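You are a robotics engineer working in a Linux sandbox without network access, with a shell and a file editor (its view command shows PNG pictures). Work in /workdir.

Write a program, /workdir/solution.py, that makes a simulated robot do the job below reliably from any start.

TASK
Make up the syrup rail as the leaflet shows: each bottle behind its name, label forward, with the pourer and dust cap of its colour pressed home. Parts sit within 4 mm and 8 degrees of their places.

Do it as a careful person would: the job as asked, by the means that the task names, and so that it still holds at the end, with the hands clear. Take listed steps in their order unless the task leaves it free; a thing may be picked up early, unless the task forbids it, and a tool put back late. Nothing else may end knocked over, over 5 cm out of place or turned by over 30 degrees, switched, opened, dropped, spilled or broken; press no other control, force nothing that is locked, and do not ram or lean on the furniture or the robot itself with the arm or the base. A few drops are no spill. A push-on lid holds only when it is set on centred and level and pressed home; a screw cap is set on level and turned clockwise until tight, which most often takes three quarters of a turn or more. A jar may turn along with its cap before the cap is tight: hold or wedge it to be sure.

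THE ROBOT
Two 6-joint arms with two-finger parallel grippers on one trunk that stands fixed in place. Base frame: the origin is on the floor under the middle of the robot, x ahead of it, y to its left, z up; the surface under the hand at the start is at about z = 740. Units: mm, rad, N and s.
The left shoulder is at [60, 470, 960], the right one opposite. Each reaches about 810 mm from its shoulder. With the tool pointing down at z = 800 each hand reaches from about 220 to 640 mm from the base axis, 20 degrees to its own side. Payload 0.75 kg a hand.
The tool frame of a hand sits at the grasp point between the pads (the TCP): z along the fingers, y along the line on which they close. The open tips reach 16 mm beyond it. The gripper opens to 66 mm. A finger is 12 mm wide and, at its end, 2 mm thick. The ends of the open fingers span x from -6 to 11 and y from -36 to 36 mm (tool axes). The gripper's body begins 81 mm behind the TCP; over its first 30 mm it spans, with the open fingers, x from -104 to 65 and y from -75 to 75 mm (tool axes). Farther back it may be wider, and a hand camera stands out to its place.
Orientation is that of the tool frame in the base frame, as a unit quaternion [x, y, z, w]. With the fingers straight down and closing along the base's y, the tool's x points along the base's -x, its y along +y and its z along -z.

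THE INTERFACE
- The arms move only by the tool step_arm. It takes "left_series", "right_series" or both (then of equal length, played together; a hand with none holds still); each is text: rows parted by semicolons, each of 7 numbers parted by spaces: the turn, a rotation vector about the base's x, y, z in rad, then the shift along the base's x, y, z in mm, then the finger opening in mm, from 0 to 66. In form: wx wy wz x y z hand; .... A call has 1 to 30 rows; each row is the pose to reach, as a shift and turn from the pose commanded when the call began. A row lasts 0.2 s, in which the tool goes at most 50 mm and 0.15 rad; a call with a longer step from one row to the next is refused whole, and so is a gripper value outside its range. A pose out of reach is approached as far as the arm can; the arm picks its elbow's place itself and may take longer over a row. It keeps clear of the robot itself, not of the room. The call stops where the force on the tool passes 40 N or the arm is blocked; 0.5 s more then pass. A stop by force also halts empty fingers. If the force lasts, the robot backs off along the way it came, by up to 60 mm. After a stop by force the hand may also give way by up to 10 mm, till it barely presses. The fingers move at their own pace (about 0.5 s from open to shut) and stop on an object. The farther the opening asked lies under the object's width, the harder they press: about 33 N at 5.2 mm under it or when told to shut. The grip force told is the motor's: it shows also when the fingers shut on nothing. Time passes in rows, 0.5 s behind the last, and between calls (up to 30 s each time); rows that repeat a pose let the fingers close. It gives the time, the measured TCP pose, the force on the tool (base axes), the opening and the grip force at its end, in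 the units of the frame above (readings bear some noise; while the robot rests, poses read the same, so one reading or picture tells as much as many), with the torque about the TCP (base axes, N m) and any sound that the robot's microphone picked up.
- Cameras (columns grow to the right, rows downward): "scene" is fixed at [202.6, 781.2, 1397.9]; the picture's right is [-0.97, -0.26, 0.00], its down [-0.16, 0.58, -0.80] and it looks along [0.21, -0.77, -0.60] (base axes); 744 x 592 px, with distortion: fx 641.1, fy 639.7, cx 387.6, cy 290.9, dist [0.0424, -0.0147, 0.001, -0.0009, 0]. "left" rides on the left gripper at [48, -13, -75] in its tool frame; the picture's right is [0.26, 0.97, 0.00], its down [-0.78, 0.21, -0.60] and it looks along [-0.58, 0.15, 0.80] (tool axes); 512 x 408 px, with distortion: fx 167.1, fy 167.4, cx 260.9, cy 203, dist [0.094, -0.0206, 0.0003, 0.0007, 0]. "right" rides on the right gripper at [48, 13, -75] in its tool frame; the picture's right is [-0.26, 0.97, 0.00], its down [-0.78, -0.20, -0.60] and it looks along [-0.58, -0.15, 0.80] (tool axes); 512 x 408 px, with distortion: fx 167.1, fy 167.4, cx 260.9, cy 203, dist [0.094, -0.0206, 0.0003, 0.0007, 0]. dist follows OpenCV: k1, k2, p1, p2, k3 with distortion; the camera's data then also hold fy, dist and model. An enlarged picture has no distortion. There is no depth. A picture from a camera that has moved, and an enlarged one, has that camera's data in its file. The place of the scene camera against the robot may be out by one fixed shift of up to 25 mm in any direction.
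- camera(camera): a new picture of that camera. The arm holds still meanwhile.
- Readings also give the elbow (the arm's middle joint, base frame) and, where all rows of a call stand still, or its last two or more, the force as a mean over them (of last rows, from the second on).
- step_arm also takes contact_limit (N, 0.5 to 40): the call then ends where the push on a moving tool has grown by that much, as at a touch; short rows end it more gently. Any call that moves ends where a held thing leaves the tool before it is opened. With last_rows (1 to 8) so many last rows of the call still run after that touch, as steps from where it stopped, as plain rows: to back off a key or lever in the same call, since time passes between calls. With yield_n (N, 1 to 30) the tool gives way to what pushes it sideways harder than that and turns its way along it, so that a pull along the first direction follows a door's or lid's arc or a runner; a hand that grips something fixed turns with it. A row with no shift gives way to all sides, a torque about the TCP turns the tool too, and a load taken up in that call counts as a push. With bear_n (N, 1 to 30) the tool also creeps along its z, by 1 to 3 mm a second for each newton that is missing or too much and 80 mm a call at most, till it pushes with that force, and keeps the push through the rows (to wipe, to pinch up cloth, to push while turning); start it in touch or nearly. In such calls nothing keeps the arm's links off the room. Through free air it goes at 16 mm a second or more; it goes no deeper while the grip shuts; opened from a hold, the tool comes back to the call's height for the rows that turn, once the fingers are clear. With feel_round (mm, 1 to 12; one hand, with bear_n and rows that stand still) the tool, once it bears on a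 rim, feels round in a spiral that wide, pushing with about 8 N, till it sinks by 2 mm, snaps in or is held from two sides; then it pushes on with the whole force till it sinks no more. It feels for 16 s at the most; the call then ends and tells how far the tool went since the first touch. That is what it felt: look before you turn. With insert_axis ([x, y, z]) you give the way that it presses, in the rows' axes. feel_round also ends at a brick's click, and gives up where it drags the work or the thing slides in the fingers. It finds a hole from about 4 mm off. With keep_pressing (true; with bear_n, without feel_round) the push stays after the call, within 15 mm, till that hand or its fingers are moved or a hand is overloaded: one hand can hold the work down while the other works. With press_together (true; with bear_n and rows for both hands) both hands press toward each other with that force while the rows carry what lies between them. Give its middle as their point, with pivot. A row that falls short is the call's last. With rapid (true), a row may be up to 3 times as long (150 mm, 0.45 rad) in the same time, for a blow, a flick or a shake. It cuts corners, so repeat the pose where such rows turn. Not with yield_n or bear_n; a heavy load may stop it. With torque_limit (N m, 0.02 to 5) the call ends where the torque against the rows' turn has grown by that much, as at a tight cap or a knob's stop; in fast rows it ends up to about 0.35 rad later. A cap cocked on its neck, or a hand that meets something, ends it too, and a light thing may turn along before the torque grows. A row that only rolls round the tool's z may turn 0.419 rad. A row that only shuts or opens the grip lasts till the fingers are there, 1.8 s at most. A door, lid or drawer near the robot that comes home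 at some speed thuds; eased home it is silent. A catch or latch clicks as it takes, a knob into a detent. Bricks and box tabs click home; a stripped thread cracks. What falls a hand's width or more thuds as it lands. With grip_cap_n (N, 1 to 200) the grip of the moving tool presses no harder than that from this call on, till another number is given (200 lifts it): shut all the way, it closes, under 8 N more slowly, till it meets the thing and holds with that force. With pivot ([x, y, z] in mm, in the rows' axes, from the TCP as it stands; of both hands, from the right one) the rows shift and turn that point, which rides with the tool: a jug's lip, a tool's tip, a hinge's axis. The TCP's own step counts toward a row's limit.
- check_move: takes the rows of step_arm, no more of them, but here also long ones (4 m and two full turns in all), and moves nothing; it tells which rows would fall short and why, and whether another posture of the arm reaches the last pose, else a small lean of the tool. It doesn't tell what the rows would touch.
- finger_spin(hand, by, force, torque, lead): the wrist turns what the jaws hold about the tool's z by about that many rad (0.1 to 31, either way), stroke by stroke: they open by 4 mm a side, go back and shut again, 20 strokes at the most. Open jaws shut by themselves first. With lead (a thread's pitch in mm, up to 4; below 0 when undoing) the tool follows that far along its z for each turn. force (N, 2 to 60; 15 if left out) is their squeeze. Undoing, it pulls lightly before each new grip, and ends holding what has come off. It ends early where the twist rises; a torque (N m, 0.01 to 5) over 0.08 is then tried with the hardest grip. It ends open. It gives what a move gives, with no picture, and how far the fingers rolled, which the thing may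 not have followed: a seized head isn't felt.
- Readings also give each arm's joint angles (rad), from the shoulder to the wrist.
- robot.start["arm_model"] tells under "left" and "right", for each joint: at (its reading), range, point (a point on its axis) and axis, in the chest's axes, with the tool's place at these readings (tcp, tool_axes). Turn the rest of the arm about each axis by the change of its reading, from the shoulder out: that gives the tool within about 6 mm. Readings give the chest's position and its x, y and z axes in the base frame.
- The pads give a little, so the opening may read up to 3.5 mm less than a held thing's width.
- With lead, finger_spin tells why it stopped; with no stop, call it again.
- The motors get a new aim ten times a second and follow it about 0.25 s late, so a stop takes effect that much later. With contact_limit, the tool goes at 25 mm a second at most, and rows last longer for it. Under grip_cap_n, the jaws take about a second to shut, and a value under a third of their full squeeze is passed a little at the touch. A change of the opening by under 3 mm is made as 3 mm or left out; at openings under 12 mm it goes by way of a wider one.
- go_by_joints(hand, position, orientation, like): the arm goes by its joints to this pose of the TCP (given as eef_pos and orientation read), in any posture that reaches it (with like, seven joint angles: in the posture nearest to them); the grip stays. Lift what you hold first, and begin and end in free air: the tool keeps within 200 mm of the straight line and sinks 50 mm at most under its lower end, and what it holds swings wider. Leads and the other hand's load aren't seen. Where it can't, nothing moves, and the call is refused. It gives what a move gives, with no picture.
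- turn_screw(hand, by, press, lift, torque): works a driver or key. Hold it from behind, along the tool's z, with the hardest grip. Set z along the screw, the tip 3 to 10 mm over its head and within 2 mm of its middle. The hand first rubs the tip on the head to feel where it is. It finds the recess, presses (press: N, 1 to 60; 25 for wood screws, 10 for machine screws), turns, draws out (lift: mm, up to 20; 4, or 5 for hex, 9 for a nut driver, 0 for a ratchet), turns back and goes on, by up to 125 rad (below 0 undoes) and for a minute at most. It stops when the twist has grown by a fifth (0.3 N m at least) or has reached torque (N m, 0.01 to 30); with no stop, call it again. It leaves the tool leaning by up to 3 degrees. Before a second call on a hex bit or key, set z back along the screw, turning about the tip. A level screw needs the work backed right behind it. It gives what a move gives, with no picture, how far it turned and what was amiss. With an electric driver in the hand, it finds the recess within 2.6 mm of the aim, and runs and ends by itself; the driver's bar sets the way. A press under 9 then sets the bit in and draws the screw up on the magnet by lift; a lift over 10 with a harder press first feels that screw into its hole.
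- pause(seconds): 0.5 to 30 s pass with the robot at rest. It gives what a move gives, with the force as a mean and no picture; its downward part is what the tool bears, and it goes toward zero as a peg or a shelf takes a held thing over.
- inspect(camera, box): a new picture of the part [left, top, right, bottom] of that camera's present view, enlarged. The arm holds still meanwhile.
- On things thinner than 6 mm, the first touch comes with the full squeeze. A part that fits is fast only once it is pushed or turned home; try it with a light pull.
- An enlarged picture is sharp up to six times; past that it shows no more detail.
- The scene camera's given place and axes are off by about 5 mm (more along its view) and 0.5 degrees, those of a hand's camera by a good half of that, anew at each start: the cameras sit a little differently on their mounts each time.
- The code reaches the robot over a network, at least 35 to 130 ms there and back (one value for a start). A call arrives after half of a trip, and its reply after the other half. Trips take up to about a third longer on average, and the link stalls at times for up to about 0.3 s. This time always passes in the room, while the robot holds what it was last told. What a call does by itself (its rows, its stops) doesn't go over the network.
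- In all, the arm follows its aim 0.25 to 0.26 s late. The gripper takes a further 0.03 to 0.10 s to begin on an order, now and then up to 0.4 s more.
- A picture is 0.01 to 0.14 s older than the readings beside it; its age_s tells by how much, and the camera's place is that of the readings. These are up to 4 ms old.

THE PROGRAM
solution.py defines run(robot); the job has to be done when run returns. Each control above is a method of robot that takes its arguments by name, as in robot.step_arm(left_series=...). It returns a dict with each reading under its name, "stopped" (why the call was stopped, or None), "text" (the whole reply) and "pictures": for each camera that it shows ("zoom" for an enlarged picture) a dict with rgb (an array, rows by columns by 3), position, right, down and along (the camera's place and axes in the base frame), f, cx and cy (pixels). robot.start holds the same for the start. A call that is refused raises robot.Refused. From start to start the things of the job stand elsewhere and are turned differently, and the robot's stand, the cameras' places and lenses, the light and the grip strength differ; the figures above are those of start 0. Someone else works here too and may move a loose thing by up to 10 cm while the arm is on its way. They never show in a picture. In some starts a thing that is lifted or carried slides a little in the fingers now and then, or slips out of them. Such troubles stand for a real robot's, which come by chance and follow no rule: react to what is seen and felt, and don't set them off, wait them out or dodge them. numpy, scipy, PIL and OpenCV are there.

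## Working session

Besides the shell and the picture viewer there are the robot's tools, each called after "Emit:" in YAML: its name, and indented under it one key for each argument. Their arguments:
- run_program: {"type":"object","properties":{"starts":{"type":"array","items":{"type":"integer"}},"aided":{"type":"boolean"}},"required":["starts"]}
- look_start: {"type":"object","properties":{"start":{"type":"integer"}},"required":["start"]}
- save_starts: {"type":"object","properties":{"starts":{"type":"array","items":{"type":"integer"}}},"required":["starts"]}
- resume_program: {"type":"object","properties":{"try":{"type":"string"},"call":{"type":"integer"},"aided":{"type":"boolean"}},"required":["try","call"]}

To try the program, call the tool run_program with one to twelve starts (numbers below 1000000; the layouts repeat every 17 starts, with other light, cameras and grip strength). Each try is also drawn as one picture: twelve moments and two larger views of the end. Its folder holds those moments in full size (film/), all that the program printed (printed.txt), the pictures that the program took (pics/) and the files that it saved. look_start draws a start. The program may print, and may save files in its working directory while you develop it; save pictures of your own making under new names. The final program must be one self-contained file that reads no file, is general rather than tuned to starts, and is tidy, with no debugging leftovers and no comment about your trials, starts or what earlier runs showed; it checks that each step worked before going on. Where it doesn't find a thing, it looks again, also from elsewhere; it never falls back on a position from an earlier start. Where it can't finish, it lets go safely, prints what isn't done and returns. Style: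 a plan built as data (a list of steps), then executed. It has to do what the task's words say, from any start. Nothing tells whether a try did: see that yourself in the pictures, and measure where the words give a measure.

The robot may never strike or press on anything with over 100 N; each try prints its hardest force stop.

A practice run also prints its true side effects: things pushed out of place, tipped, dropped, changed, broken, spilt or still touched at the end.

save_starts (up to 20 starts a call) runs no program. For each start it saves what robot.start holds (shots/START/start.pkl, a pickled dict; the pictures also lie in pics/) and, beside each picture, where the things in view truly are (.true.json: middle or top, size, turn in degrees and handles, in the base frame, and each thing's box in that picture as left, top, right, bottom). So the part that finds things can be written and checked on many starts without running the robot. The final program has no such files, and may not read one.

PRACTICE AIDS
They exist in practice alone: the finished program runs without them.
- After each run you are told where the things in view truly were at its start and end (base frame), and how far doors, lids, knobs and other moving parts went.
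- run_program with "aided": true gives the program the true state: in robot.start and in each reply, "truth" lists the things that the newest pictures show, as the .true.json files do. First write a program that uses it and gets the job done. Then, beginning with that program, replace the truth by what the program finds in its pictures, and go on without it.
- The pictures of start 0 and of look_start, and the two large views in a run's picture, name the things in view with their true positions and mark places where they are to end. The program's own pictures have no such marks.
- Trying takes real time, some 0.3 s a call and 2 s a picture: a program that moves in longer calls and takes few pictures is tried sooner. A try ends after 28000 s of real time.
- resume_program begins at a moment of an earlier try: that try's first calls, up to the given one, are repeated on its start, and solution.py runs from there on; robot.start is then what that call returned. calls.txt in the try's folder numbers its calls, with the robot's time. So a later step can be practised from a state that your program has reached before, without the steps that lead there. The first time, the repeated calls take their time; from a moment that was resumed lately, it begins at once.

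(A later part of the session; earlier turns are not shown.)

```bash
cd /workdir && wc -l src/*.py && cat src/g_bench.py
```

```text
   156 src/a_kin.py
   165 src/b_shapes.py
   135 src/b_things.py
   242 src/c_view.py
   217 src/d_arm.py
   201 src/e_plan.py
   191 src/f_find.py
   338 src/g_bench.py
   403 src/h_work.py
    38 src/i_run.py
  2086 total

# ---------------------------------------------------------------- the bench

PARK = (300, 500, 1080, 0.0, 0.1)
LOOKOUTS = [(410, 110, 1040, -0.2, 0.0), (470, 330, 1040, -1.2, 0.0), (540, 470, 1040, -1.9, 0.0),
            (540, 370, 1040, 0.1, 0.0), (450, 140, 1040, 1.3, 0.0), (310, 250, 1040, 0.0, 0.0)]
LOOKOUT_SHIFTS = [(0, 0, 0, 0, 0), (-40, 60, -20, 0.5, 0.2), (30, -40, -10, -0.4, 0.25)]
RAIL_VIEWS = [(-40, 110, 985, -0.6, 0.4), (-60, 0, 975, -0.3, 0.75), (-110, 40, 1000, -1.2, 0.5),
              (-150, 60, 975, -0.1, 1.0), (-90, 200, 1000, -1.5, 0.35)]
UNSEEN = ((200, -800, 700), (1100, 800, 890))
HEADINGS = np.arange(24) * np.pi / 12


def posture(hand, x, y, z, yaw, tilt, about=(0, 0)):
    """Joint angles for a pose given for the left hand, mirrored for the right."""
    k = -SIDE[hand]
    return solve(hand, frame([about[0] + x, about[1] + k * y, z], tool_axes(k * yaw, tilt)))


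def parked(arm):
    return np.abs(arm.joints - posture(arm.hand, *PARK)).max() < 0.15


class Bench:
    """What is known of the things on the table, and the arms that look at them."""

    def __init__(self, robot):
        self.arms = {hand: Arm(robot, hand) for hand in HANDS}
        self.rail, self.block = Thing("rail", RAIL), Thing("pourer block", BLOCK)
        self.leaflet = Thing("leaflet", LEAFLET)
        self.top, self.zones, self.views, self.parts, self.active = None, [], [], [], None
        facing = turn(2, -np.pi / 2)
        wells = [Place(frame(hole - UP * RAIL.depth, facing), self.rail, RAIL.depth, RAIL.depth) for hole in RAIL.holes]
        sockets = [Place(frame(hole - UP * BLOCK.depth), self.block, BLOCK.depth, 19.5) for hole in BLOCK.holes]
        self.holes = {BOTTLES: wells, POURERS: sockets, CAPS: []}
        for colour, well in zip(SYRUPS, wells):
            bottle = Part(BOTTLES, colour, Place(well.local, self.rail, well.sink, well.sunk))
            pourer = Part(POURERS, colour, Place(frame(UP * 120), bottle, 20, 19.5))
            self.parts += [bottle, pourer, Part(CAPS, colour, Place(frame(UP * 40), pourer, 28))]

    def things(self, *but):
        return [thing for thing in [self.rail, self.block, self.leaflet] + self.parts
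                if thing.pose is not None and thing not in but]

    def missing(self, *kinds):
        return [part for part in self.parts if part.kind in kinds and not part.sure]

    def space(self, hand, *but):
        unseen = not self.rail.sure or any(part not in but for part in self.missing(BOTTLES))
        return Space(hand, self.things(*but), self.zones + [UNSEEN] * unseen)

    # ---- going about

    def travel(self, arm, goal):
        """Takes an arm to a posture by a clear way, with the other arm parked; an open bottle goes slowly."""
        self.park(self.arms[HANDS[arm.hand == "left"]])
        part, self.active = arm.part, arm
        bottle = part is not None and part.kind is BOTTLES
        upright = arm.held[:3, 2] if bottle and part.upright else None
        arm.follow(self.space(arm.hand, part).route(arm.joints, goal, arm.balls, upright), 14 if bottle else 32)

    def park(self, arm):
        if not parked(arm):
            arm.follow(self.space(arm.hand).route(arm.joints, posture(arm.hand, *PARK), arm.balls))

    def free(self, arm, q, margin=15):
        return usable(q) and self.space(arm.hand, arm.part).room(q[None], arm.balls)[0] > margin

    def face(self, point, side=None, reach=150, but=()):
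        """Brings a hand to where its camera sees a point freely, if need be from one side; gives its arm."""
        tools = backed(frame(point, tool_axes(HEADINGS[:, None], [0, 0.3, 0.6, 0.9])).reshape(-1, 4, 4), reach)
        best = (np.inf, None, None)
        for hand, arm in self.arms.items():
            q = solve(hand, tools)
            q = q[usable(q, 0.05)]
            if not len(q):
                continue
            sights = (forward(hand, q) @ arm.mount)[:, :3, 3] - point
            rays = point + UP * 10 + sights[:, None] * np.linspace(0.15, 0.9, 12)[:, None]
            blocked = np.maximum(18 - Space(hand, self.things(*but), []).distance(rays).min(1), 0)
            costs = (np.abs(q - arm.joints).max(1) + 0.2 * blocked + 1.5 * parked(arm)
                     + 4 * np.abs(unit(sights)[:, 2] - (0.85 if side is None else 0.7)))
            if side is not None:
                costs += 5 * np.abs(wrap(heading(sights) - side))
            costs[self.space(hand).room(q, hand_balls(hand, 66)) < 22] = np.inf
            if costs.min() < best[0]:
                best = (costs.min(), arm, q[costs.argmin()])
        _, arm, q = best
        if arm is not None:
            arm.opening = 66
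            self.travel(arm, q)
        return arm

    def tour(self, shift):
        views = []
        for hand, arm in self.arms.items():
            arm.opening = 66
            for lookout in LOOKOUTS:
                q = posture(hand, *np.add(lookout, shift))
                if self.free(arm, q):
                    self.travel(arm, q)
                    views.append(arm.look())
        return views

    # ---- the first look

    def start(self):
        """Looks over the table with both hands and measures how the arms and cameras are off."""
        shots = []
        for arm in self.arms.values():
            self.park(arm)
        for hand, arm in self.arms.items():
            mounts = []
            for shift in LOOKOUT_SHIFTS:
                for k, lookout in enumerate(LOOKOUTS):
                    arm.opening = 34 + 7 * (k % 3)
                    self.travel(arm, posture(hand, *np.add(lookout, shift)))
                    if not mounts:
                        arm.balance()
                    mounts.append(arm.find_fingers())
                    arm.grip(66)
                    shots.append((arm, arm.reading, arm.look()))
                    if self.rail.pose is None:
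                        self.rail.pose = find_holder([shots[-1][2]], RAIL, (), 0.8)
                if self.rail.pose is not None:
                    break
            else:
                raise Trouble("the rail was not found")
            arm.mount[:3, 3] = np.median([pose[:3, 3] for _, pose in sorted(mounts, key=lambda m: -m[0])[:4]], 0)
            arm.opening = 20
            for lookout in RAIL_VIEWS:
                q = posture(hand, *lookout, about=self.rail.pose[:2, 3])
                if self.free(arm, q):
                    self.travel(arm, q)
                    shots.append((arm, arm.reading, arm.look()))
        self.calibrate(shots)
        self.views = [view for _, _, view in shots]
        self.top = find_top(self.views, self.rail.pose)
        self.leaflet.pose = find_leaflet(self.views, self.rail.pose)
        self.rail.sure = self.leaflet.sure = True
        (front, right, _), (_, left, _) = FIELD[self.top > 0].min(0), FIELD[self.top > 0].max(0)
        self.zones = [((front + 520, -1200, 700), (1400, 1200, 1600)), ((0, left + 40, 700), (1400, 1200, 900)),
                      ((0, -1200, 700), (1400, right - 40, 900))]

    def calibrate(self, shots):
        sightings = []
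        for arm, reading, view in shots:
            view.pose = forward(arm.hand, reading) @ arm.mount
            fit = Fit(view, RAIL, self.rail.pose, (40, 0.1), search=50)
            if fit.match > 0.75 and fit.seen > 0.3:
                sightings.append(sighting(arm.hand, reading, fit))
        self.rail.pose, errors = calibrate(self.arms, sightings, self.rail.pose)
        for hand, arm in self.arms.items():
            arm.offsets = errors[hand][:6]
            arm.mount = frame(0 * UP, rot(errors[hand][6:])) @ arm.mount
        for arm, reading, view in shots:
            view.pose = forward(arm.hand, reading + arm.offsets) @ arm.mount

    # ---- finding what is missing

    def lost(self):
        return [thing for thing in [self.rail, self.block] + self.parts if not thing.sure and thing.searches < 2]

    def locate(self):
        """Finds every thing that is not surely placed: near where it was, then from more and more lookouts."""
        for part in self.lost():
            if isinstance(part, Part) and part.pose is not None:
                self.look_again(part)
        for shift in [None] + LOOKOUT_SHIFTS:
            if not self.lost():
                return
            views, self.views = self.views or (self.look_around(self.lost()) if shift is None else self.tour(shift)), []
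            if views:
                self.find_holders(views)
                self.find_bottles(views)
                for colour, point in self.colours_by_side(views):
                    wanted = [part for part in self.missing(POURERS, CAPS) if part.colour == colour]
                    self.identify(wanted, point + UP * 15, 150)
        for thing in self.lost():
            thing.searches += 1

    def look_again(self, part):
        """Looks for a lost part in the hole or on the part over which it was last seen; it may lean there."""
        for place in self.rests(part, part.pose[:3, 3]):
            probe, reach = Thing("", part.shape, place.pose), 110 + part.shape.length / 2
            arm = place.base is not None and not part.sure and self.face(probe.middle, None, reach, [part])
            if not arm:
                continue
            view = arm.look(probe.envelope(25))
            blind = view.hidden([other for other in self.known() if isinstance(other, Part) and other is not place.base
                                 and norm(other.middle - view.eye) < norm(probe.middle - view.eye)])
            fits = [Fit(view, part.shape, place.pose, (5, 0.02), part.colour, 10, blind, place.sunk)]
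            if fits[0].match < 0.8:
                fits += [Fit(view, part.shape, pose, (5, 0.08), part.colour, 8, blind, place.sunk)
                         for pose in place.leaning()]
            fit = best_of(fits)
            note("again", part.name, round(fit.match, 2), round(np.degrees(np.arccos(fit.pose[2, 2]))), fit=fit)
            if fit.match > 0.65 and fit.seen > 0.4:
                part.rest(place if fit.pose[2, 2] > np.cos(0.07) else place.rim, fit.pose)
                part.doubt = np.pi

    def look_around(self, lost):
        views = []
        for thing in [thing for thing in lost if thing.pose is not None][:3]:
            for side in (2.0, np.pi, -2.0):
                arm = self.face(np.r_[thing.middle[:2], TABLE + 40], side, 230, lost)
                views += [arm.look()] if arm else []
        return views

    def known(self, *but):
        return [thing for thing in self.things(*but) if thing.sure]

    def find_holders(self, views):
        for holder, least in ((self.rail, 0.7), (self.block, 0.6)):
            load = [part for part in self.parts if self.carrier(part) is holder]
            pose = None if holder.sure else find_holder(views, holder.shape, self.known(*load), least)
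            if pose is not None:
                for part in load:
                    part.pose = pose @ inverse(holder.pose) @ part.pose
                holder.pose, holder.sure = pose, True

    def carrier(self, part):
        base = part.place and part.place.base
        return self.carrier(base) if isinstance(base, Part) else base

    def stack(self, part):
        """The part and those that sit on it."""
        above = [other for other in self.parts if other.place is not None and other.place.base is part]
        return [part] + [thing for other in above for thing in self.stack(other)]

    def vacant(self, kind, part=None):
        """The holes of the rail or the block that hold no other part."""
        return [place for place in self.holes[kind] if place.base.sure and all(
            norm(other.pose[:3, 3] - place.pose[:3, 3]) > 20 for other in self.known(part) if isinstance(other, Part))]

    def rests(self, part, point):
        """The ways in which a part may be resting near a point."""
        places = [place for place in self.vacant(part.kind, part) if norm(place.pose[:2, 3] - point[:2]) < 25]
        if part.kind is not BOTTLES and part.home.base.seated and norm(part.home.pose[:2, 3] - point[:2]) < 25:
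            places.append(part.home)
        yaws = np.r_[HEADINGS, HEADINGS + np.pi / 24] if part.kind is BOTTLES else HEADINGS
        return places or [part.kind.standing(point)] + [part.kind.lying(point, yaw) for yaw in yaws]

    def find_bottles(self, views):
        if not self.missing(BOTTLES):
            return
        known, found = self.known(), []
        guesses = [Thing("", BOTTLE, self.rests(self.missing(BOTTLES)[0], point)[0].pose)
                   for point in bottle_guesses(views, known, self.top)]
        for guess in guesses:
            others = [thing for thing in guesses + known if thing is not guess and thing.shape is BOTTLE]
            fits = [Fit(view, BOTTLE, guess.pose, (10, 10, 2, 0.01, 0.01, 0.01), search=14, blind=view.hidden(others))
                    for view in views if norm(view.eye - guess.middle) < 650]
            fits = [fit for fit in fits if fit.match > 0.75 and fit.seen > 0.4]
            if len(fits) >= 2 + (len(views) > 8):
                guess.pose = frame(np.r_[agreed(fits)[:2], guess.pose[2, 3]])
                found.append((guess, fits))
        found.sort(key=lambda entry: -max(read_label(entry[1], colour)[0] for colour in HUES))
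        for k, (guess, fits) in enumerate(found):
            self.name_bottle(guess, fits, [other for other, _ in found[k + 1:]])
        for part in self.missing(BOTTLES):
            for point in peaks(blurred(from_above(views, 25, darkness, self.known(), self.top)[0], 14), 0.5, 90)[:2]:
                if not part.sure and on_field(self.top, point) > 30:
                    self.identify([part], point + UP * 25, 260)

    def name_bottle(self, guess, fits, others):
        """Tells a bottle by its label, from further sides where none shows; the last one needs no label."""
        for side in (0, 0.9, -0.9, None):
            wanted = self.missing(BOTTLES)
            if not wanted:
                return
            labels = {part: read_label(fits, part.colour) for part in wanted}
            part = max(labels, key=labels.get)
            amount, yaw, doubt = labels[part]
            if amount > 3 or (len(wanted) == 1 and not others):
                pose = guess.pose @ frame(0 * UP, turn(2, yaw))
                part.rest(self.rests(part, pose[:3, 3])[0], pose)
                part.doubt = doubt
                return
            arm = side is not None and self.face(guess.middle, yaw + side, 200)
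            if arm:
                view = arm.look(guess.envelope(20))
                fit = Fit(view, BOTTLE, guess.pose, (6, 6, 2, 0.01, 0.01, 0.01), search=10)
                fits = fits + [fit] * (fit.match > 0.5)

    def colours_by_side(self, views):
        """Pairs of a colour that is missing and the spots where it shows, from right to left."""
        spots = []
        for colour in {part.colour for part in self.missing(POURERS, CAPS)}:
            without = [thing for thing in self.known(self.block)
                       if thing.shape in (RAIL, BOTTLE, LEAFLET) or thing.colour == colour]
            layers = from_above(views, (10, 28), lambda rgb: tinted(rgb, colour), without, self.top)
            points = peaks(np.maximum(*(blurred(layer, 5) for layer in layers)), 0.12, 40)[:4]
            spots += [(rank > 1, point[1], colour, point) for rank, point in enumerate(points)]
        return [spot[2:] for spot in sorted(spots, key=lambda spot: spot[:2])]

    def identify(self, parts, point, reach):
        """Takes a close look at a point, and places that of the parts which shows there."""
        arm = parts and self.face(point, reach=reach, but=parts + [self.block])
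        if not arm:
            return
        view = arm.look(point + np.array(list(itertools.product((-0.25, 0.25), repeat=3))) * reach)
        blind = view.hidden([thing for thing in self.known(self.block, self.leaflet)
                             if thing.shape in (RAIL, BOTTLE) or thing.colour == parts[0].colour])
        results = [(*recognise(view, part, self.rests(part, point), blind), part) for part in parts]
        if max(result[0] for result in results) < 0.08:
            results += [(*recognise(view, part, part.kind.askew(point), blind, True), part) for part in parts]
        score, place, pose, part = max(results, key=lambda result: result[0])
        note("identify", part.name, round(score, 2), len(results), view=view, shapes=[(part.shape, pose)] if place else [])
        if score > 0:
            part.rest(place, pose)
            part.doubt = np.pi

    def glance(self, arm):
        """Checks in a wide picture that the loose things in view still stand where they stood."""
        view = arm.look()
        moved = [thing for thing in self.known(self.leaflet)
                 if view.faces(thing.middle) and norm(thing.middle - view.eye) < 450 and self.gone(view, thing)]
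        for thing in moved:
            note("gone", thing.name, view=view, shapes=[(thing.shape, thing.pose)])
            thing.sure = False
        if moved:
            raise Trouble("this is not where it was: " + ", ".join(thing.name for thing in moved))

    def gone(self, view, thing):
        """Whether a picture shows that a thing that rested on the table has left its spot."""
        if isinstance(thing, Part) and thing.place.base is not None:
            return False
        distance = norm(thing.middle - view.eye) + 30 if isinstance(thing, Part) else np.inf
        blind = view.hidden([part for part in self.things(thing)
                             if isinstance(part, Part) and norm(part.middle - view.eye) < distance], 5)
        if thing.shape not in (POURER, CAP):
            fit = Fit(view, thing.shape, thing.pose, (5, 0.01), search=7, blind=blind)
            return fit.seen > 0.5 and (fit.match < 0.45 or norm(fit.pose[:2, 3] - thing.pose[:2, 3]) > 15)
        around = view.paint(thing.shape, thing.pose, TINT, int(1 + 6 * view.scale(thing.middle)))
        area = view.paint(thing.shape, thing.pose, TINT).sum()
        in_sight = view.at(~blind, view.pixels(thing.envelope(8))).all() and area > 30
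        return in_sight and (tinted(view.rgb, thing.colour) & around).sum() < 0.2 * area
```

```bash
cd /workdir && cat src/i_run.py && cat dev/far.py dev/note.py dev/drop.py && cat build.sh final.sh
```

```text
# ---------------------------------------------------------------- the job

PATIENCE = 16


def attempt(worker, step, arguments):
    """Does a step of the plan, and takes it up again after each trouble; tells whether it got done."""
    for _ in range(PATIENCE):
        try:
            step(*arguments)
            return True
        except Trouble as trouble:
            print(f"Trouble: {trouble}.")
            note("TROUBLE", trouble)
            worker.recover()
        except Hopeless as reason:
            print(f"Giving up: {reason}.")
            break
    return False


def run(robot):
    bench = Bench(robot)
    worker = Worker(bench)
    plan = [("find the rail and measure the arms", bench.start, ()),
            ("stand each bottle behind its name", worker.seat_all, (BOTTLES,)),
            ("press the pourers into the bottles", worker.seat_all, (POURERS,)),
            ("press the dust caps onto the pourers", worker.seat_all, (CAPS,)),
            ("look the rail over", worker.review, ()),
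            ("take the hands clear", worker.clear, ())]
    for k, (name, step, arguments) in enumerate(plan):
        if not attempt(worker, step, arguments):
            attempt(worker, worker.clear, ())
            print("Not done:", "; ".join(name for name, _, _ in plan[k:-1]))
            print("Not in place:", ", ".join(part.name for part in bench.parts if not part.seated))
            return
        print("Done:", name)

# practice only: prefers the rare grips at the first pick, and lets parts go over their mouths
_costs_at=Itinerary.costs_at
def costs_at(self,place):
    c=_costs_at(self,place); p=self.part
    if place is self.places[0] and p.tries==0:
        pit=np.abs([g.pitch for _,g in self.holds])
        if p.kind is BOTTLES and p.colour in('yellow','red'): c[pit<(0.9 if p.colour=='yellow' else 1.1)]+=14
    return c
Itinerary.costs_at=costs_at
_enter2=Worker.enter; DONE={}
def enter2(self,arm,place,tool):
    k=arm.part.kind; DONE[k]=DONE.get(k,0)+(place is arm.part.home)
    if DONE[k]==2 and place is arm.part.home:
        r=np.random.default_rng(int(abs(arm.offsets).sum()*1e7))
        off=level(r.uniform(0,7))*{BOTTLES:5,POURERS:1.5,CAPS:1}[k]
        arm.move(shifted(tool,off+UP*(place.sink+{BOTTLES:6,POURERS:-2,CAPS:-4}[k])),pace=4,free=False)
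        arm.grip(60); arm.move(backed(arm.tool,60)); arm.grip(0); note('DROP',arm.part.name); arm.look()
        x=D.T.get(arm.part.name); note('FELL',x and (x['centre'],x['tilt']))
        raise Trouble('dropped')
    return _enter2(self,arm,place,tool)
Worker.enter=enter2

import pickle, time as _time, os, traceback
np.set_printoptions(suppress=True,linewidth=190,precision=1)
class D: H=[]; t=0; n=0; T={}; log=None; keep=[]; moves=[]; replies=[]; survey=None; t0=_time.time()
def note(*a,view=None,shapes=(),fit=None,fits=()):
    tag=''
    if fit is not None: view=fit.view; fits=[fit,*fits]
    if view is not None:
        D.n+=1; tag=f'#{D.n}'; im=np.clip(view.rgb*215,0,255).astype(np.uint8)
        bl=~fits[0].open if fits else view.blind; edge=cv2.morphologyEx(np.uint8(bl),cv2.MORPH_GRADIENT,np.ones((2,2),np.uint8))>0; raw=im.copy(); im[edge]=(255,0,255)
        for s in shapes:
            for p in view.trace(*s)[1]:
                if np.abs(p).max()<5000: cv2.circle(im,tuple((p*8).astype(int)),5,(0,200,255),-1,cv2.LINE_AA,3)
        for f in fits:
            if hasattr(f,'last'):
                _,px,n,lk,m,t=f.last
                for p,mm,tt in zip(px,m,t): cv2.circle(im,tuple((p*8).astype(int)),6,(0,255,0) if tt>.25 and abs(mm)<f.slack else (255,0,0),-1,cv2.LINE_AA,3)
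        im=np.ascontiguousarray(im[::-1,::-1])
        for c,w in(((0,0,0),3),((255,255,0),1)): cv2.putText(im,tag+' '+' '.join(map(str,a))[:48],(4,16),0,.55,c,w)
        cv2.imwrite(f'n{D.n:03d}.jpg',im[:,:,::-1],[1,85])
        D.keep.append(dict(n=D.n,a=[str(x) for x in a],jpg=cv2.imencode('.jpg',raw,[1,96])[1],view={k:v for k,v in view.__dict__.items() if k not in('rgb','blind','stacks')},blind=np.packbits(bl),
            fits=[dict(shape=[k for k in('BOTTLE','POURER','CAP','RAIL','BLOCK') if globals()[k] is f.shape][0],guess=f.guess,pose=f.pose,sunk=f.sunk,prior=f.prior) for f in fits]))
    print(f'{D.t:.0f}',*a,tag,file=D.log,flush=True)
_follow=Arm.follow; _send=Arm.send
def send(self,commands,**o):
    r=_send(self,commands,**o); self.cmds=np.array(commands); return r
def follow(self,path,pace=32.0,free=True,ease=False,**o):
    a=self.reading.copy(); aim=self.aim.copy(); P=np.vstack([a,np.asarray(path)-self.offsets])
    _follow(self,path,pace,free,ease,**o)
    D.moves.append(dict(t=D.t,hand=self.hand,start=a,aim0=aim,prev=P[-2],goal=P[-1],cmd=self.cmds[-2],rest=self.cmds[-1],aim=self.aim.copy(),got=self.reading.copy(),load=self.load,free=free,pace=pace,part=self.part and self.part.name,force=self.force))
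Arm.follow=follow; Arm.send=send
_start=Bench.start
def start(self):
    _start(self)
    D.survey=dict(rail=self.rail.pose,leaflet=self.leaflet.pose,offsets={h:a.offsets for h,a in self.arms.items()},mounts={h:a.mount for h,a in self.arms.items()},
      views=[dict({k:x for k,x in v.__dict__.items() if k not in('rgb','blind','stacks')},jpg=cv2.imencode('.jpg',np.clip(v.rgb*215,0,255).astype(np.uint8),[1,97])[1],blind=np.packbits(v.blind)) for v in self.views])
    note('leaflet',self.leaflet.pose[:2,3].round(),np.degrees(heading(self.leaflet.pose[:3,0])).round(),'rail',self.rail.pose[:2,3].round())
Bench.start=start
_enter=Worker.enter
def enter(self,arm,place,tool):
    if D.T and place.base is not None:
        arm.look(); p=D.T.get(arm.part.name); b=D.T.get({'rail':'bottle rail'}.get(place.base.name,place.base.name))
        if p and b:
            c=np.array(b['centre'],float)
            if place.base is self.bench.rail: c=c+level(np.radians(b['yaw']))*place.local[0,3]
            note('TRUE',(np.array(p['centre'])-c)[:2].round(1),'arm',(apply(arm.tool,arm.held[:3,3])-apply(tool,arm.held[:3,3]))[:2].round(1))
    return _enter(self,arm,place,tool)
Worker.enter=enter
_run=run; _print=print
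KNOWN=('time','left_','right_','chest','truth','stopped','text','pictures','stops so far')
def run(robot):
    D.log=open('log.txt','w')
    class R:
        def __getattr__(s,n):
            f=getattr(robot,n)
            if n in('start','Refused'): return f
            def g(**k):
                r=f(**k); D.t=r.get('time',D.t); D.replies.append((n,{a:b for a,b in r.items() if a not in('pictures','truth','text')}))
                for x in r.get('truth') or []:
                    o=D.T.get(x['name']); D.T[x['name']]=x
                    if o is None or o['centre']!=x['centre'] or o.get('yaw')!=x.get('yaw'): D.H.append((D.t,x['name'],x['centre'],x.get('yaw')))
                extra=r.get('heard') or ''
                if extra or r.get('stopped'): note('REPLY',(r['stopped'] or '')[:90],extra)
                return r
            return g
    try: _run(R())
    except Exception: note(traceback.format_exc()); print(traceback.format_exc()[-600:])
    R().camera(camera='scene'); note('END real',round(_time.time()-D.t0),'cpu',round(_time.process_time()))
    pickle.dump((D.T,D.keep,D.moves,D.replies,{a:b for a,b in robot.start.items() if a!='pictures'},D.survey,D.H),open('keep.pkl','wb'))

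# practice only: lets parts fall on purpose
class J: plan=None; legs={}; calls=0; rng=None
_leg=Worker.leg; _in_hand=Worker.in_hand
def leg(self,part,way):
    if J.plan is None:
        J.rng=np.random.default_rng(int(abs(self.bench.arms['left'].offsets).sum()*1e7))
        J.plan={POURERS:(J.rng.integers(1,5),0),CAPS:(J.rng.integers(1,5),0)}
    J.legs[part.kind]=J.legs.get(part.kind,0)+1; J.calls=0
    return _leg(self,part,way)
def in_hand(self,arm,grip):
    kind=arm.part.kind
    if kind in J.plan and J.legs[kind]>=J.plan[kind][0] and J.calls==J.plan[kind][1] and grip.width!=50:
        k=J.plan.pop(kind)[1]; t=arm.tool; r=J.rng
        if k==0:
            yaw=heading(t[:3,2])+r.normal(0,0.9)
            with contextlib.suppress(Trouble): arm.move(frame(t[:3,3]+UP*r.uniform(0,15),swing(UP,unit(UP+level(yaw)*(.45 if kind is BOTTLES else .15)))@t[:3,:3]))
        arm.grip(66); arm.move(shifted(arm.tool,UP*40)); arm.grip(0)
        note('DROP',arm.part.name,k); arm.look()
        x=D.T.get(arm.part.name); note('FELL',x and (x['centre'],x['tilt']))
        raise Trouble('dropped')
    J.calls+=1
    return _in_hand(self,arm,grip)
Worker.leg=leg; Worker.in_hand=in_hand
#!/bin/bash
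cd /workdir; cat src/[a-z]_*.py "$@" > solution.py; python3 -c "import solution"
#!/bin/bash
cd /workdir; cat src/[a-z]_*.py | grep -vE '^\s*note\(|#dev$' > solution.py; python3 -c "import solution"; grep -nE 'note|#dev' solution.py; wc -l solution.py
```

```bash
cd /workdir && cat src/h_work.py
```

```text
# ---------------------------------------------------------------- handling parts

NUDGES = ((0, 0), (0, 0), (2.5, 0), (-2.5, 0), (0, 2.5), (0, -2.5))
ASIDES = ((35, 0), (40, 25), (75, 0), (115, 0))
PUSHES = np.arange(8.0, 36, 3)


class Worker:
    """Takes parts to their places, one hold at a time."""

    def __init__(self, bench):
        self.bench, self.last = bench, None

    def stops(self, part):
        """Where a part may be set down on its way, with the cost of each place."""
        bench, kind = self.bench, part.kind
        spots = FIELD[::3, ::3][bench.top[::3, ::3] > 18 + kind.shape.r.max()] + UP * TABLE
        spots = spots[norm(spots[:, :2]) < 720]
        space = bench.space("left", part)
        room = np.min([space.distance(spots + UP * z) for z in (10, kind.shape.length)], 0) - kind.shape.r.max()
        ends = np.array([part.pose[:2, 3], part.home.pose[:2, 3]])
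        tolls = (norm(spots[:, None, :2] - ends).sum(1) - norm(ends[0] - ends[1])) / 250 + np.maximum(50 - room, 0) / 25
        tolls += np.maximum(70 - on_field(bench.top, spots), 0) / 25
        order = []
        for k in np.argsort(tolls):
            if room[k] > 16 and len(order) < 80 and (norm(spots[order] - spots[k]) > 34).all():
                order.append(k)
        stops = [(place, 1.0) for place in bench.vacant(kind, part)]
        if kind is not POURERS:
            stops += [(kind.standing(spots[k]), tolls[k]) for k in order]
        if kind is POURERS or not part.upright:
            lying = [(kind.lying(spots[k], yaw), 2 + tolls[k])
                     for n, k in enumerate(order) for yaw in HEADINGS[n % 3::3]]
            axis = np.outer(np.linspace(0, kind.shape.length, 5), UP)
            axes = apply(np.array([place.pose for place, _ in lying]), axis)
            spare = np.minimum(space.distance(axes), on_field(bench.top, axes) - 10).min(1) - kind.shape.r.max()
            roomy = np.flatnonzero(spare > 20)
            stops += [lying[k] for k in roomy[::len(roomy) // 160 + 1]]
        return stops

    def itinerary(self, part, direct=False):
        touched = self.bench.stack(part) + [part.home.base] * (part.kind is POURERS)
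        spaces = {hand: self.bench.space(hand, *touched) for hand in HANDS}
        return Itinerary(part, spaces, [] if direct or self.nearly_home(part) else self.stops(part))

    @staticmethod
    def nearly_home(part):
        return part.place is part.home and (part.kind is not BOTTLES or abs(part.twist) < 0.5)

    def choose(self, parts):
        """The itinerary to follow next: that of a part under way, else the first easy one.

        Wells that both arms reach stay free to the last.
        """
        def rank(part):
            if part is self.last:
                return -np.inf
            return -abs(part.home.pose[1, 3]) if part.kind is BOTTLES else self.itinerary(part, True).cost

        ways = []
        for part in sorted(parts, key=rank):
            ways.append(self.itinerary(part))
            if ways[-1].cost < (np.inf if part is self.last else 13):
                break
        return min(ways, key=lambda way: way.cost)

    # ---- measuring from near by

    def blind(self, view, thing, pose, without=()):
        """Where parts that stand before a thing, and those in without, hide it."""
        distance = norm(apply(pose, thing.shape.middle) - view.eye)
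        before = [other for other in self.bench.things(thing, *without) if isinstance(other, Part)]
        if isinstance(thing, Part):
            before = [other for other in before if other is not thing.home.base and other.home.base is not thing
                      and norm(other.middle - view.eye) < distance]
        return view.hidden(before + list(without), 1.5)

    def measure(self, view, thing, spread, search, without=()):
        """Fits a thing that is at rest, also with no search and a wider one as long as it is not found well."""
        blind, fits = self.blind(view, thing, thing.pose, without), []
        sunk = thing.place.sunk if isinstance(thing, Part) else -np.inf
        for reach in (search, 0, 1.5 * search + 5):
            fits.append(Fit(view, thing.shape, thing.pose, spread, thing.colour, reach, blind, sunk))
            if fits[-1].match > 0.9:
                break
        return best_of(fits)

    def resting(self, arm, part, search):
        """Measures anew a part that stands or lies."""
        view = arm.look(part.envelope(4 + search))
        spread = (6, 6, 3, 0.015, 0.015, 0.001) if part.upright else (6, 6, 3, 0.08, 0.08, 0.15)
        fit = self.measure(view, part, spread, search, self.bench.stack(part)[1:])
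        note("rest", part.name, round(fit.match, 2), round(fit.seen, 2), (fit.pose[:3, 3] - part.pose[:3, 3]).round(1), fit=fit)
        if fit.match < 0.55 or fit.seen < 0.25:
            part.sure = False
            raise Trouble(f"the {part.name} is not where it was")
        part.pose = fit.pose
        self.label(part, fit)

    def label(self, part, fit):
        """Turns a bottle's pose to its label, where this picture tells that better than the earlier ones."""
        if part.kind is BOTTLES and part.upright:
            amount, yaw, doubt = read_label([fit], part.colour)
            note("label", round(amount), np.degrees([wrap(yaw - heading(part.pose[:3, 0])), doubt, part.doubt]).round(1))
            if amount > 3 and doubt < max(part.doubt, 0.04):
                part.pose = frame(part.pose[:3, 3], swing(UP, part.pose[:3, 2]) @ turn(2, yaw))
                part.doubt = doubt

    def in_hand(self, arm, grip):
        """Measures how a part lies in the fingers, also where it has slid down in them."""
        part, tool = arm.part, arm.tool
        if not grip.holds(arm.gap):
            raise Trouble(f"the {part.name} is no longer held")
        part.pose = tool @ arm.held
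        view = arm.look(np.vstack([part.envelope(8), part.envelope(4) - UP * 14]))
        blind, fits = self.blind(view, part, part.pose), []
        for slid in (0, 5, 10, 15, 20, 25):
            fits.append(Fit(view, part.shape, shifted(part.pose, -UP * slid), (2.5, 1, 2.5, 0.02, 0.15, 0.02),
                            part.colour, 4, blind, axes=tool[:3, :3]))
            if fits[-1].match > 0.75:
                break
        fit = best_of(fits)
        note("held", part.name, round(fit.match, 2), round(fit.seen, 2), apply(inverse(tool) @ fit.pose, UP * grip.height).round(1), np.degrees(rotvec((inverse(part.pose) @ fit.pose)[:3, :3])).round(1), "SLID" * (fit.guess is not fits[0].guess), fit=fit)
        if fit.match > 0.45:
            part.pose = fit.pose
            self.label(part, fit)
            arm.held = inverse(tool) @ part.pose

    def doubt_from(self, arm, tool, place):
        """By how many mm a picture from this pose, taken past the held part, would leave a place in doubt."""
        part, base, mouth = arm.part, place.base, apply(place.pose, UP * place.sink)
        view, part.pose = arm.view(arm.wide, tool), tool @ arm.held
        points, pixels, normals, looks = view.trace(base.shape, base.pose)
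        shown = view.at(~self.blind(view, base, base.pose, [part]), pixels)
        shown &= norm(points - mouth) < (50 if isinstance(base, Part) else 130)
        trust = shown * np.where(np.isin(looks, (BRASS, SHINY)), 0.2, 0.5)
        slopes = view.slopes(points, normals, mouth) * trust[:, None]
        prior = np.diag(np.array([5, 5, 2.5, 0.015, 0.015, 0.015]) ** -2)
        return np.sqrt(np.linalg.inv(slopes.T @ slopes + prior)[:2, :2].trace())

    def vantages(self, arm, place, hover):
        """Two postures at or near hover from which a place is best measured."""
        options = []
        for aside in np.vstack([0 * UP] + [ring(8) * radius - UP * lower for radius, lower in ASIDES]):
            q = solve(arm.hand, shifted(hover, aside))
            if self.bench.free(arm, q, 10 if aside.any() else 0):
                options.append((self.doubt_from(arm, shifted(hover, aside), place) + norm(aside) / 200, aside, q))
        options.sort(key=lambda option: option[0])
        options[1:] = [option for option in options[1:] if norm(option[1] - options[0][1]) > 30]
        note("vantage", *[f"{cost:.1f} {aside.round()}" for cost, aside, _ in options[:2]], "hover", [round(o[0], 1) for o in options if not o[1].any()])
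        return [q for _, _, q in options[:2]]

    def target(self, arm, place, search):
        """Measures the rail, block, bottle or pourer that the held part is to go into; gives the pose in it."""
        part, base = arm.part, place.base
        part.pose = arm.tool @ arm.held
        if isinstance(base, Part):
            corners = np.array(list(itertools.product((-24, 24), (-24, 24), (-50, 12))))
            view = arm.look(apply(base.pose, UP * base.shape.length) + corners)
            fit = self.measure(view, base, (4, 4, 2, 0.01, 0.01, 0.001), search, [part])
        else:
            points = apply(base.pose, base.shape.outline(UP * 1e3)[:, :3])
            view = arm.look(points[norm(points - place.pose[:3, 3]) < 130])
            fit = self.measure(view, base, (5, 5, 2.5, 0.015, 0.015, 0.015), search, [part])
        note("target", base.name, round(fit.match, 2), round(fit.seen, 2), (place.on(fit.pose)[:3, 3] - place.pose[:3, 3]).round(1), fit=fit)
        if fit.seen < 0.06:
            return place.pose
        if fit.match < 0.55:
            base.sure = False
            raise Trouble(f"the {base.name} is not where it was")
        if isinstance(base, Part):
            base.pose = fit.pose
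        return place.on(fit.pose)

    # ---- one hold

    def take(self, arm, part, way):
        """Comes up to a part, looking as it goes, and closes on it."""
        bench, hand = self.bench, arm.hand
        standoff = backed(part.pose @ inverse(way.held), STANDOFF)
        rise = UP * max(940 - standoff[2, 3], 30)
        arm.opening = way.grip.opening
        overlooks = (shifted(standoff, rise), backed(shifted(standoff, rise / 2), 70), backed(standoff, 70))
        overlook = next((pose for pose in overlooks if bench.free(arm, solve(hand, pose))), standoff)
        bench.travel(arm, solve(hand, overlook))
        bench.glance(arm)
        bench.travel(arm, solve(hand, standoff))
        tool = part.pose @ inverse(way.held)
        for search, back, within in ((12, 22, None), (4, 0, 1.0)):
            self.resting(arm, part, search)
            tool = placing(part.pose, way.held, tool, False)
            arm.move(backed(tool, back), within)
        arm.part, arm.held, arm.sounds = part, inverse(arm.tool) @ part.pose, ""
        gap = arm.grip(0)
        note("grip", part.name, hand, way.grip.pitch, gap, (arm.tool[:3, 3] - tool[:3, 3]).round(1))
        if not way.grip.holds(gap):
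            self.let_go(arm, way.grip.opening)
            part.sure = False
            raise Trouble(f"the {part.name} was missed")

    def carry(self, arm, way):
        """Lifts the held part and sets it down at the best place that this hold reaches; gives that place."""
        part, failed = arm.part, []
        arm.load = part.kind.weight
        arm.move(shifted(arm.tool, UP * (part.place.sink + LIFT)))
        while len(failed) < 4:
            self.in_hand(arm, way.grip)
            stop = way.next_stop(arm.held, failed)
            if stop is None:
                break
            place, pose = stop
            note("stop", "home" if place is part.home else place.base.name if place.base else "table", pose[:3, 3].round(), pose[2, 2].round())
            try:
                self.bring(arm, way.grip, place, pose)
                return place
            except Trouble as trouble:
                if not way.grip.holds(arm.gap):
                    raise
                print(f"Trying another place, because {trouble}.")
                note("TROUBLE", trouble)
                failed.append(place)
                with contextlib.suppress(Trouble):
                    arm.move(shifted(arm.tool, UP * 15))
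        raise Trouble(f"no place was found for the {part.name}")

    def bring(self, arm, grip, place, pose):
        """Takes the held part over a place and lets it down into it."""
        bench, part, on_part = self.bench, arm.part, isinstance(place.base, Part)
        clear, spin, tool = UP * (place.sink + LIFT), inverse(place.pose) @ pose, pose @ inverse(arm.held)
        vantages = [] if place.base is None else self.vantages(arm, place, shifted(tool, clear))
        for nudge in NUDGES:
            if vantages:
                bench.travel(arm, vantages.pop(0))
                self.in_hand(arm, grip)
                pose = self.target(arm, place, 8) @ spin
                tool = pose @ inverse(arm.held)
            if norm(arm.tool[:3, 3] - tool[:3, 3] - clear) > 12:
                bench.travel(arm, solve(arm.hand, shifted(tool, clear)))
            if on_part:
                arm.move(shifted(tool, UP * (place.sink + 7)), 2)
            self.in_hand(arm, grip)
            if on_part:
                pose = self.target(arm, place, 3)
            tool = placing(pose, arm.held, tool, place is part.home and part.kind is BOTTLES)
            tool = shifted(tool, turn(2, heading(tool[:3, 1]) + np.pi / 2) @ np.r_[nudge, 0])
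            arm.move(shifted(tool, UP * (place.sink + (3 if on_part else 5))), 0.7 if place.sink else 2)
            if self.enter(arm, place, tool):
                if on_part:
                    self.press(arm, tool)
                return
            arm.move(shifted(tool, clear), free=False)
        raise Trouble(f"the {part.name} does not go into its place")

    def enter(self, arm, place, tool):
        """Lowers a held part, first by a little to feel that it enters; tells whether it went down."""
        if place.sink:
            arm.move(shifted(tool, UP * (place.sink - 7)), pace=4, free=False)
            if arm.tool[2, 3] - tool[2, 3] > place.sink - 4:
                arm.bear(shifted(tool, UP * (place.sink - 5)), (3, 5, 5, 5))
            note("enter", (arm.tool[:3, 3] - tool[:3, 3] - UP * place.sink).round(1), arm.force)
            if arm.tool[2, 3] - tool[2, 3] > place.sink - 3.5:
                return False
        arm.move(shifted(tool, -UP * (0 if isinstance(place.base, Part) else 3)), pace=5, free=False)
        note("down", (arm.tool[:3, 3] - tool[:3, 3]).round(1), arm.force)
        return arm.tool[2, 3] - tool[2, 3] < 9

    def press(self, arm, tool):
        """Pushes the held part down with a growing force until it snaps home, and eases off again."""
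        for force in PUSHES[:-2] if arm.part.snapped else PUSHES:
            if "snap" in arm.sounds or arm.stopped or norm(arm.force) > 36:
                break
            arm.bear(shifted(tool, UP * (arm.tool[2, 3] - tool[2, 3] - 0.5)), force + np.array([-2, 0, 0]))
            note("press", round(force), (arm.tool[:3, 3] - tool[:3, 3]).round(1), arm.force, arm.sounds)
        if not arm.stopped:
            arm.bear(arm.tool, force * np.array([0.5, 0.2, 0]))

    def untwist(self, arm):
        """Turns a held bottle in its well till its label faces forward."""
        pose = arm.tool @ arm.held
        turned = frame(pose[:3, 3], turn(2, -arm.part.twist) @ pose[:3, :3])
        arm.move(turned @ inverse(arm.held), 1.5, pace=5, free=False)

    def let_go(self, arm, opening):
        arm.part, arm.load, tool = None, 0.0, arm.tool
        arm.grip(opening)
        arm.move(backed(tool, STANDOFF), free=False)

    def stands(self, bottle):
        """Looks, from in front if need be, whether a bottle stands in its well with its label forward."""
        bench = self.bench
        for side in np.array([0.6, -0.6, 0.9, -0.9]) * np.sign(bottle.pose[1, 3]):
            arm = bottle.doubt > 0.05 and bench.face(bottle.middle, heading(bottle.pose[:3, 0]) + side, 170,
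                                                     bench.stack(bottle) + [bench.rail])
            if arm:
                self.resting(arm, bottle, 8)
        miss = norm(bottle.pose[:3, 3] - bottle.home.pose[:3, 3])
        note("stands", bottle.name, round(miss, 1), round(np.degrees(bottle.twist), 1), round(np.degrees(bottle.doubt), 1))
        return miss < 9 and abs(bottle.twist) < 0.07 and bottle.doubt < 0.1

    def rise(self, arm, part):
        """Measures by how much a pourer or cap stands above its seat; inf where it is not seen on it."""
        home, base, stack = part.home, part.home.base, self.bench.stack(part)
        shoulder = apply(base.pose, ring(8) * 27 + UP * (base.shape.length - 50))
        view = arm.look(np.vstack([part.envelope(6), shoulder]))
        under = self.measure(view, base, (4, 4, 2, 0.01, 0.01, 0.001), 5, stack)
        pose = home.on(under.pose)
        fit = Fit(view, part.shape, pose, (0.5, 0.5, 5, 0.01, 0.01, 0.001), part.colour, 5,
                  view.hidden(stack[1:], 1), home.sunk)
        note("sits", part.name, round(under.match, 2), round(fit.match, 2), (fit.pose[:3, 3] - pose[:3, 3]).round(1), part.snapped, fit=fit, fits=[under])
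        if fit.match < 0.35:
            return np.inf
        part.pose = fit.pose
        return fit.pose[2, 3] - pose[2, 3]

    def sits(self, arm, part):
        """Looks, from in front if need be, whether a pourer or cap that has snapped in sits as low as it should."""
        bench, rise = self.bench, self.rise(arm, part)
        limit = 4 if part.snapped else 1 if part.tries > 3 else -np.inf
        if part.snapped and rise > limit:
            front = heading(part.home.pose[:3, 0]) + 0.6 * np.sign(part.pose[1, 3])
            arm = bench.face(part.middle, front, 130, [part.home.base] + bench.stack(part)) or arm
            rise = self.rise(arm, part)
        if np.isinf(rise):
            self.resting(arm, part, 14)
        return rise < limit

    def leg(self, part, way):
        """Takes a part, sets it right at its home or moves it on, lets go and looks how it stands."""
        arm, place = self.bench.arms[way.hand], part.home
        self.take(arm, part, way)
        if not self.nearly_home(part):
            part.snapped = False
            place = self.carry(arm, way)
        elif part.kind is BOTTLES:
            self.untwist(arm)
        else:
            self.press(arm, arm.tool)
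        part.rest(place, arm.tool @ arm.held)
        part.snapped |= "snap" in arm.sounds
        part.doubt += 0.05
        self.let_go(arm, way.grip.opening)
        if place is part.home and part.kind is not BOTTLES:
            part.seated = self.sits(arm, part)
        else:
            self.resting(arm, part, 8)
            part.seated = place is part.home and self.stands(part)

    def lower(self, arm):
        """Lets a held part down step by step until the hand no longer follows."""
        tool = arm.tool
        for drop in np.arange(6, arm.part.envelope(0)[:, 2].min() - TABLE + 12, 6):
            arm.move(shifted(tool, -UP * drop), pace=5, free=False)
            if tool[2, 3] - arm.tool[2, 3] < drop - 6:
                break

    def recover(self):
        """After a trouble: sets down what a hand still holds, opens the hand and draws it back."""
        for arm in self.bench.arms.values():
            part = arm.part
            if part is not None:
                part.pose, part.sure = arm.tool @ arm.held, False
                with contextlib.suppress(Trouble):
                    if arm.grip(0) > 4:
                        self.lower(arm)
                with contextlib.suppress(Trouble):
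                    self.let_go(arm, min(max(arm.gap, 26) + 16, 66))

    # ---- the steps of the plan

    def seat_all(self, kind):
        """Seats the five parts of a kind."""
        parts = [part for part in self.bench.parts if part.kind is kind]
        while not all(part.seated for part in parts):
            self.bench.locate()
            waiting = [part for part in parts if part.sure and not part.seated and part.tries < 14]
            if not waiting:
                raise Hopeless(f"a {kind.name} could not be found, reached or seated")
            way = self.choose(waiting)
            part = self.last = way.part
            part.tries += 1
            note("LEG", part.name, way.hand, way.grip.pitch, round(way.cost, 1))
            if np.isinf(way.cost):
                part.tries, part.sure = part.tries + 3, False
                raise Trouble(f"no way was found to take the {part.name}")
            self.leg(part, way)

    def review(self):
        """Looks once more at each bottle with what sits on it, and sets right what has not stayed so."""
        bench = self.bench
        bench.locate()
        for bottle in [part for part in bench.parts if part.kind is BOTTLES]:
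            bottle.doubt, bottle.seated = np.pi, False
            bottle.seated = self.stands(bottle)
            for part in bench.stack(bottle)[1:]:
                part.seated = False
                part.seated = self.sits(bench.active, part)
        for kind in (BOTTLES, POURERS, CAPS):
            self.seat_all(kind)

    def clear(self):
        for arm in self.bench.arms.values():
            self.bench.park(arm)
```

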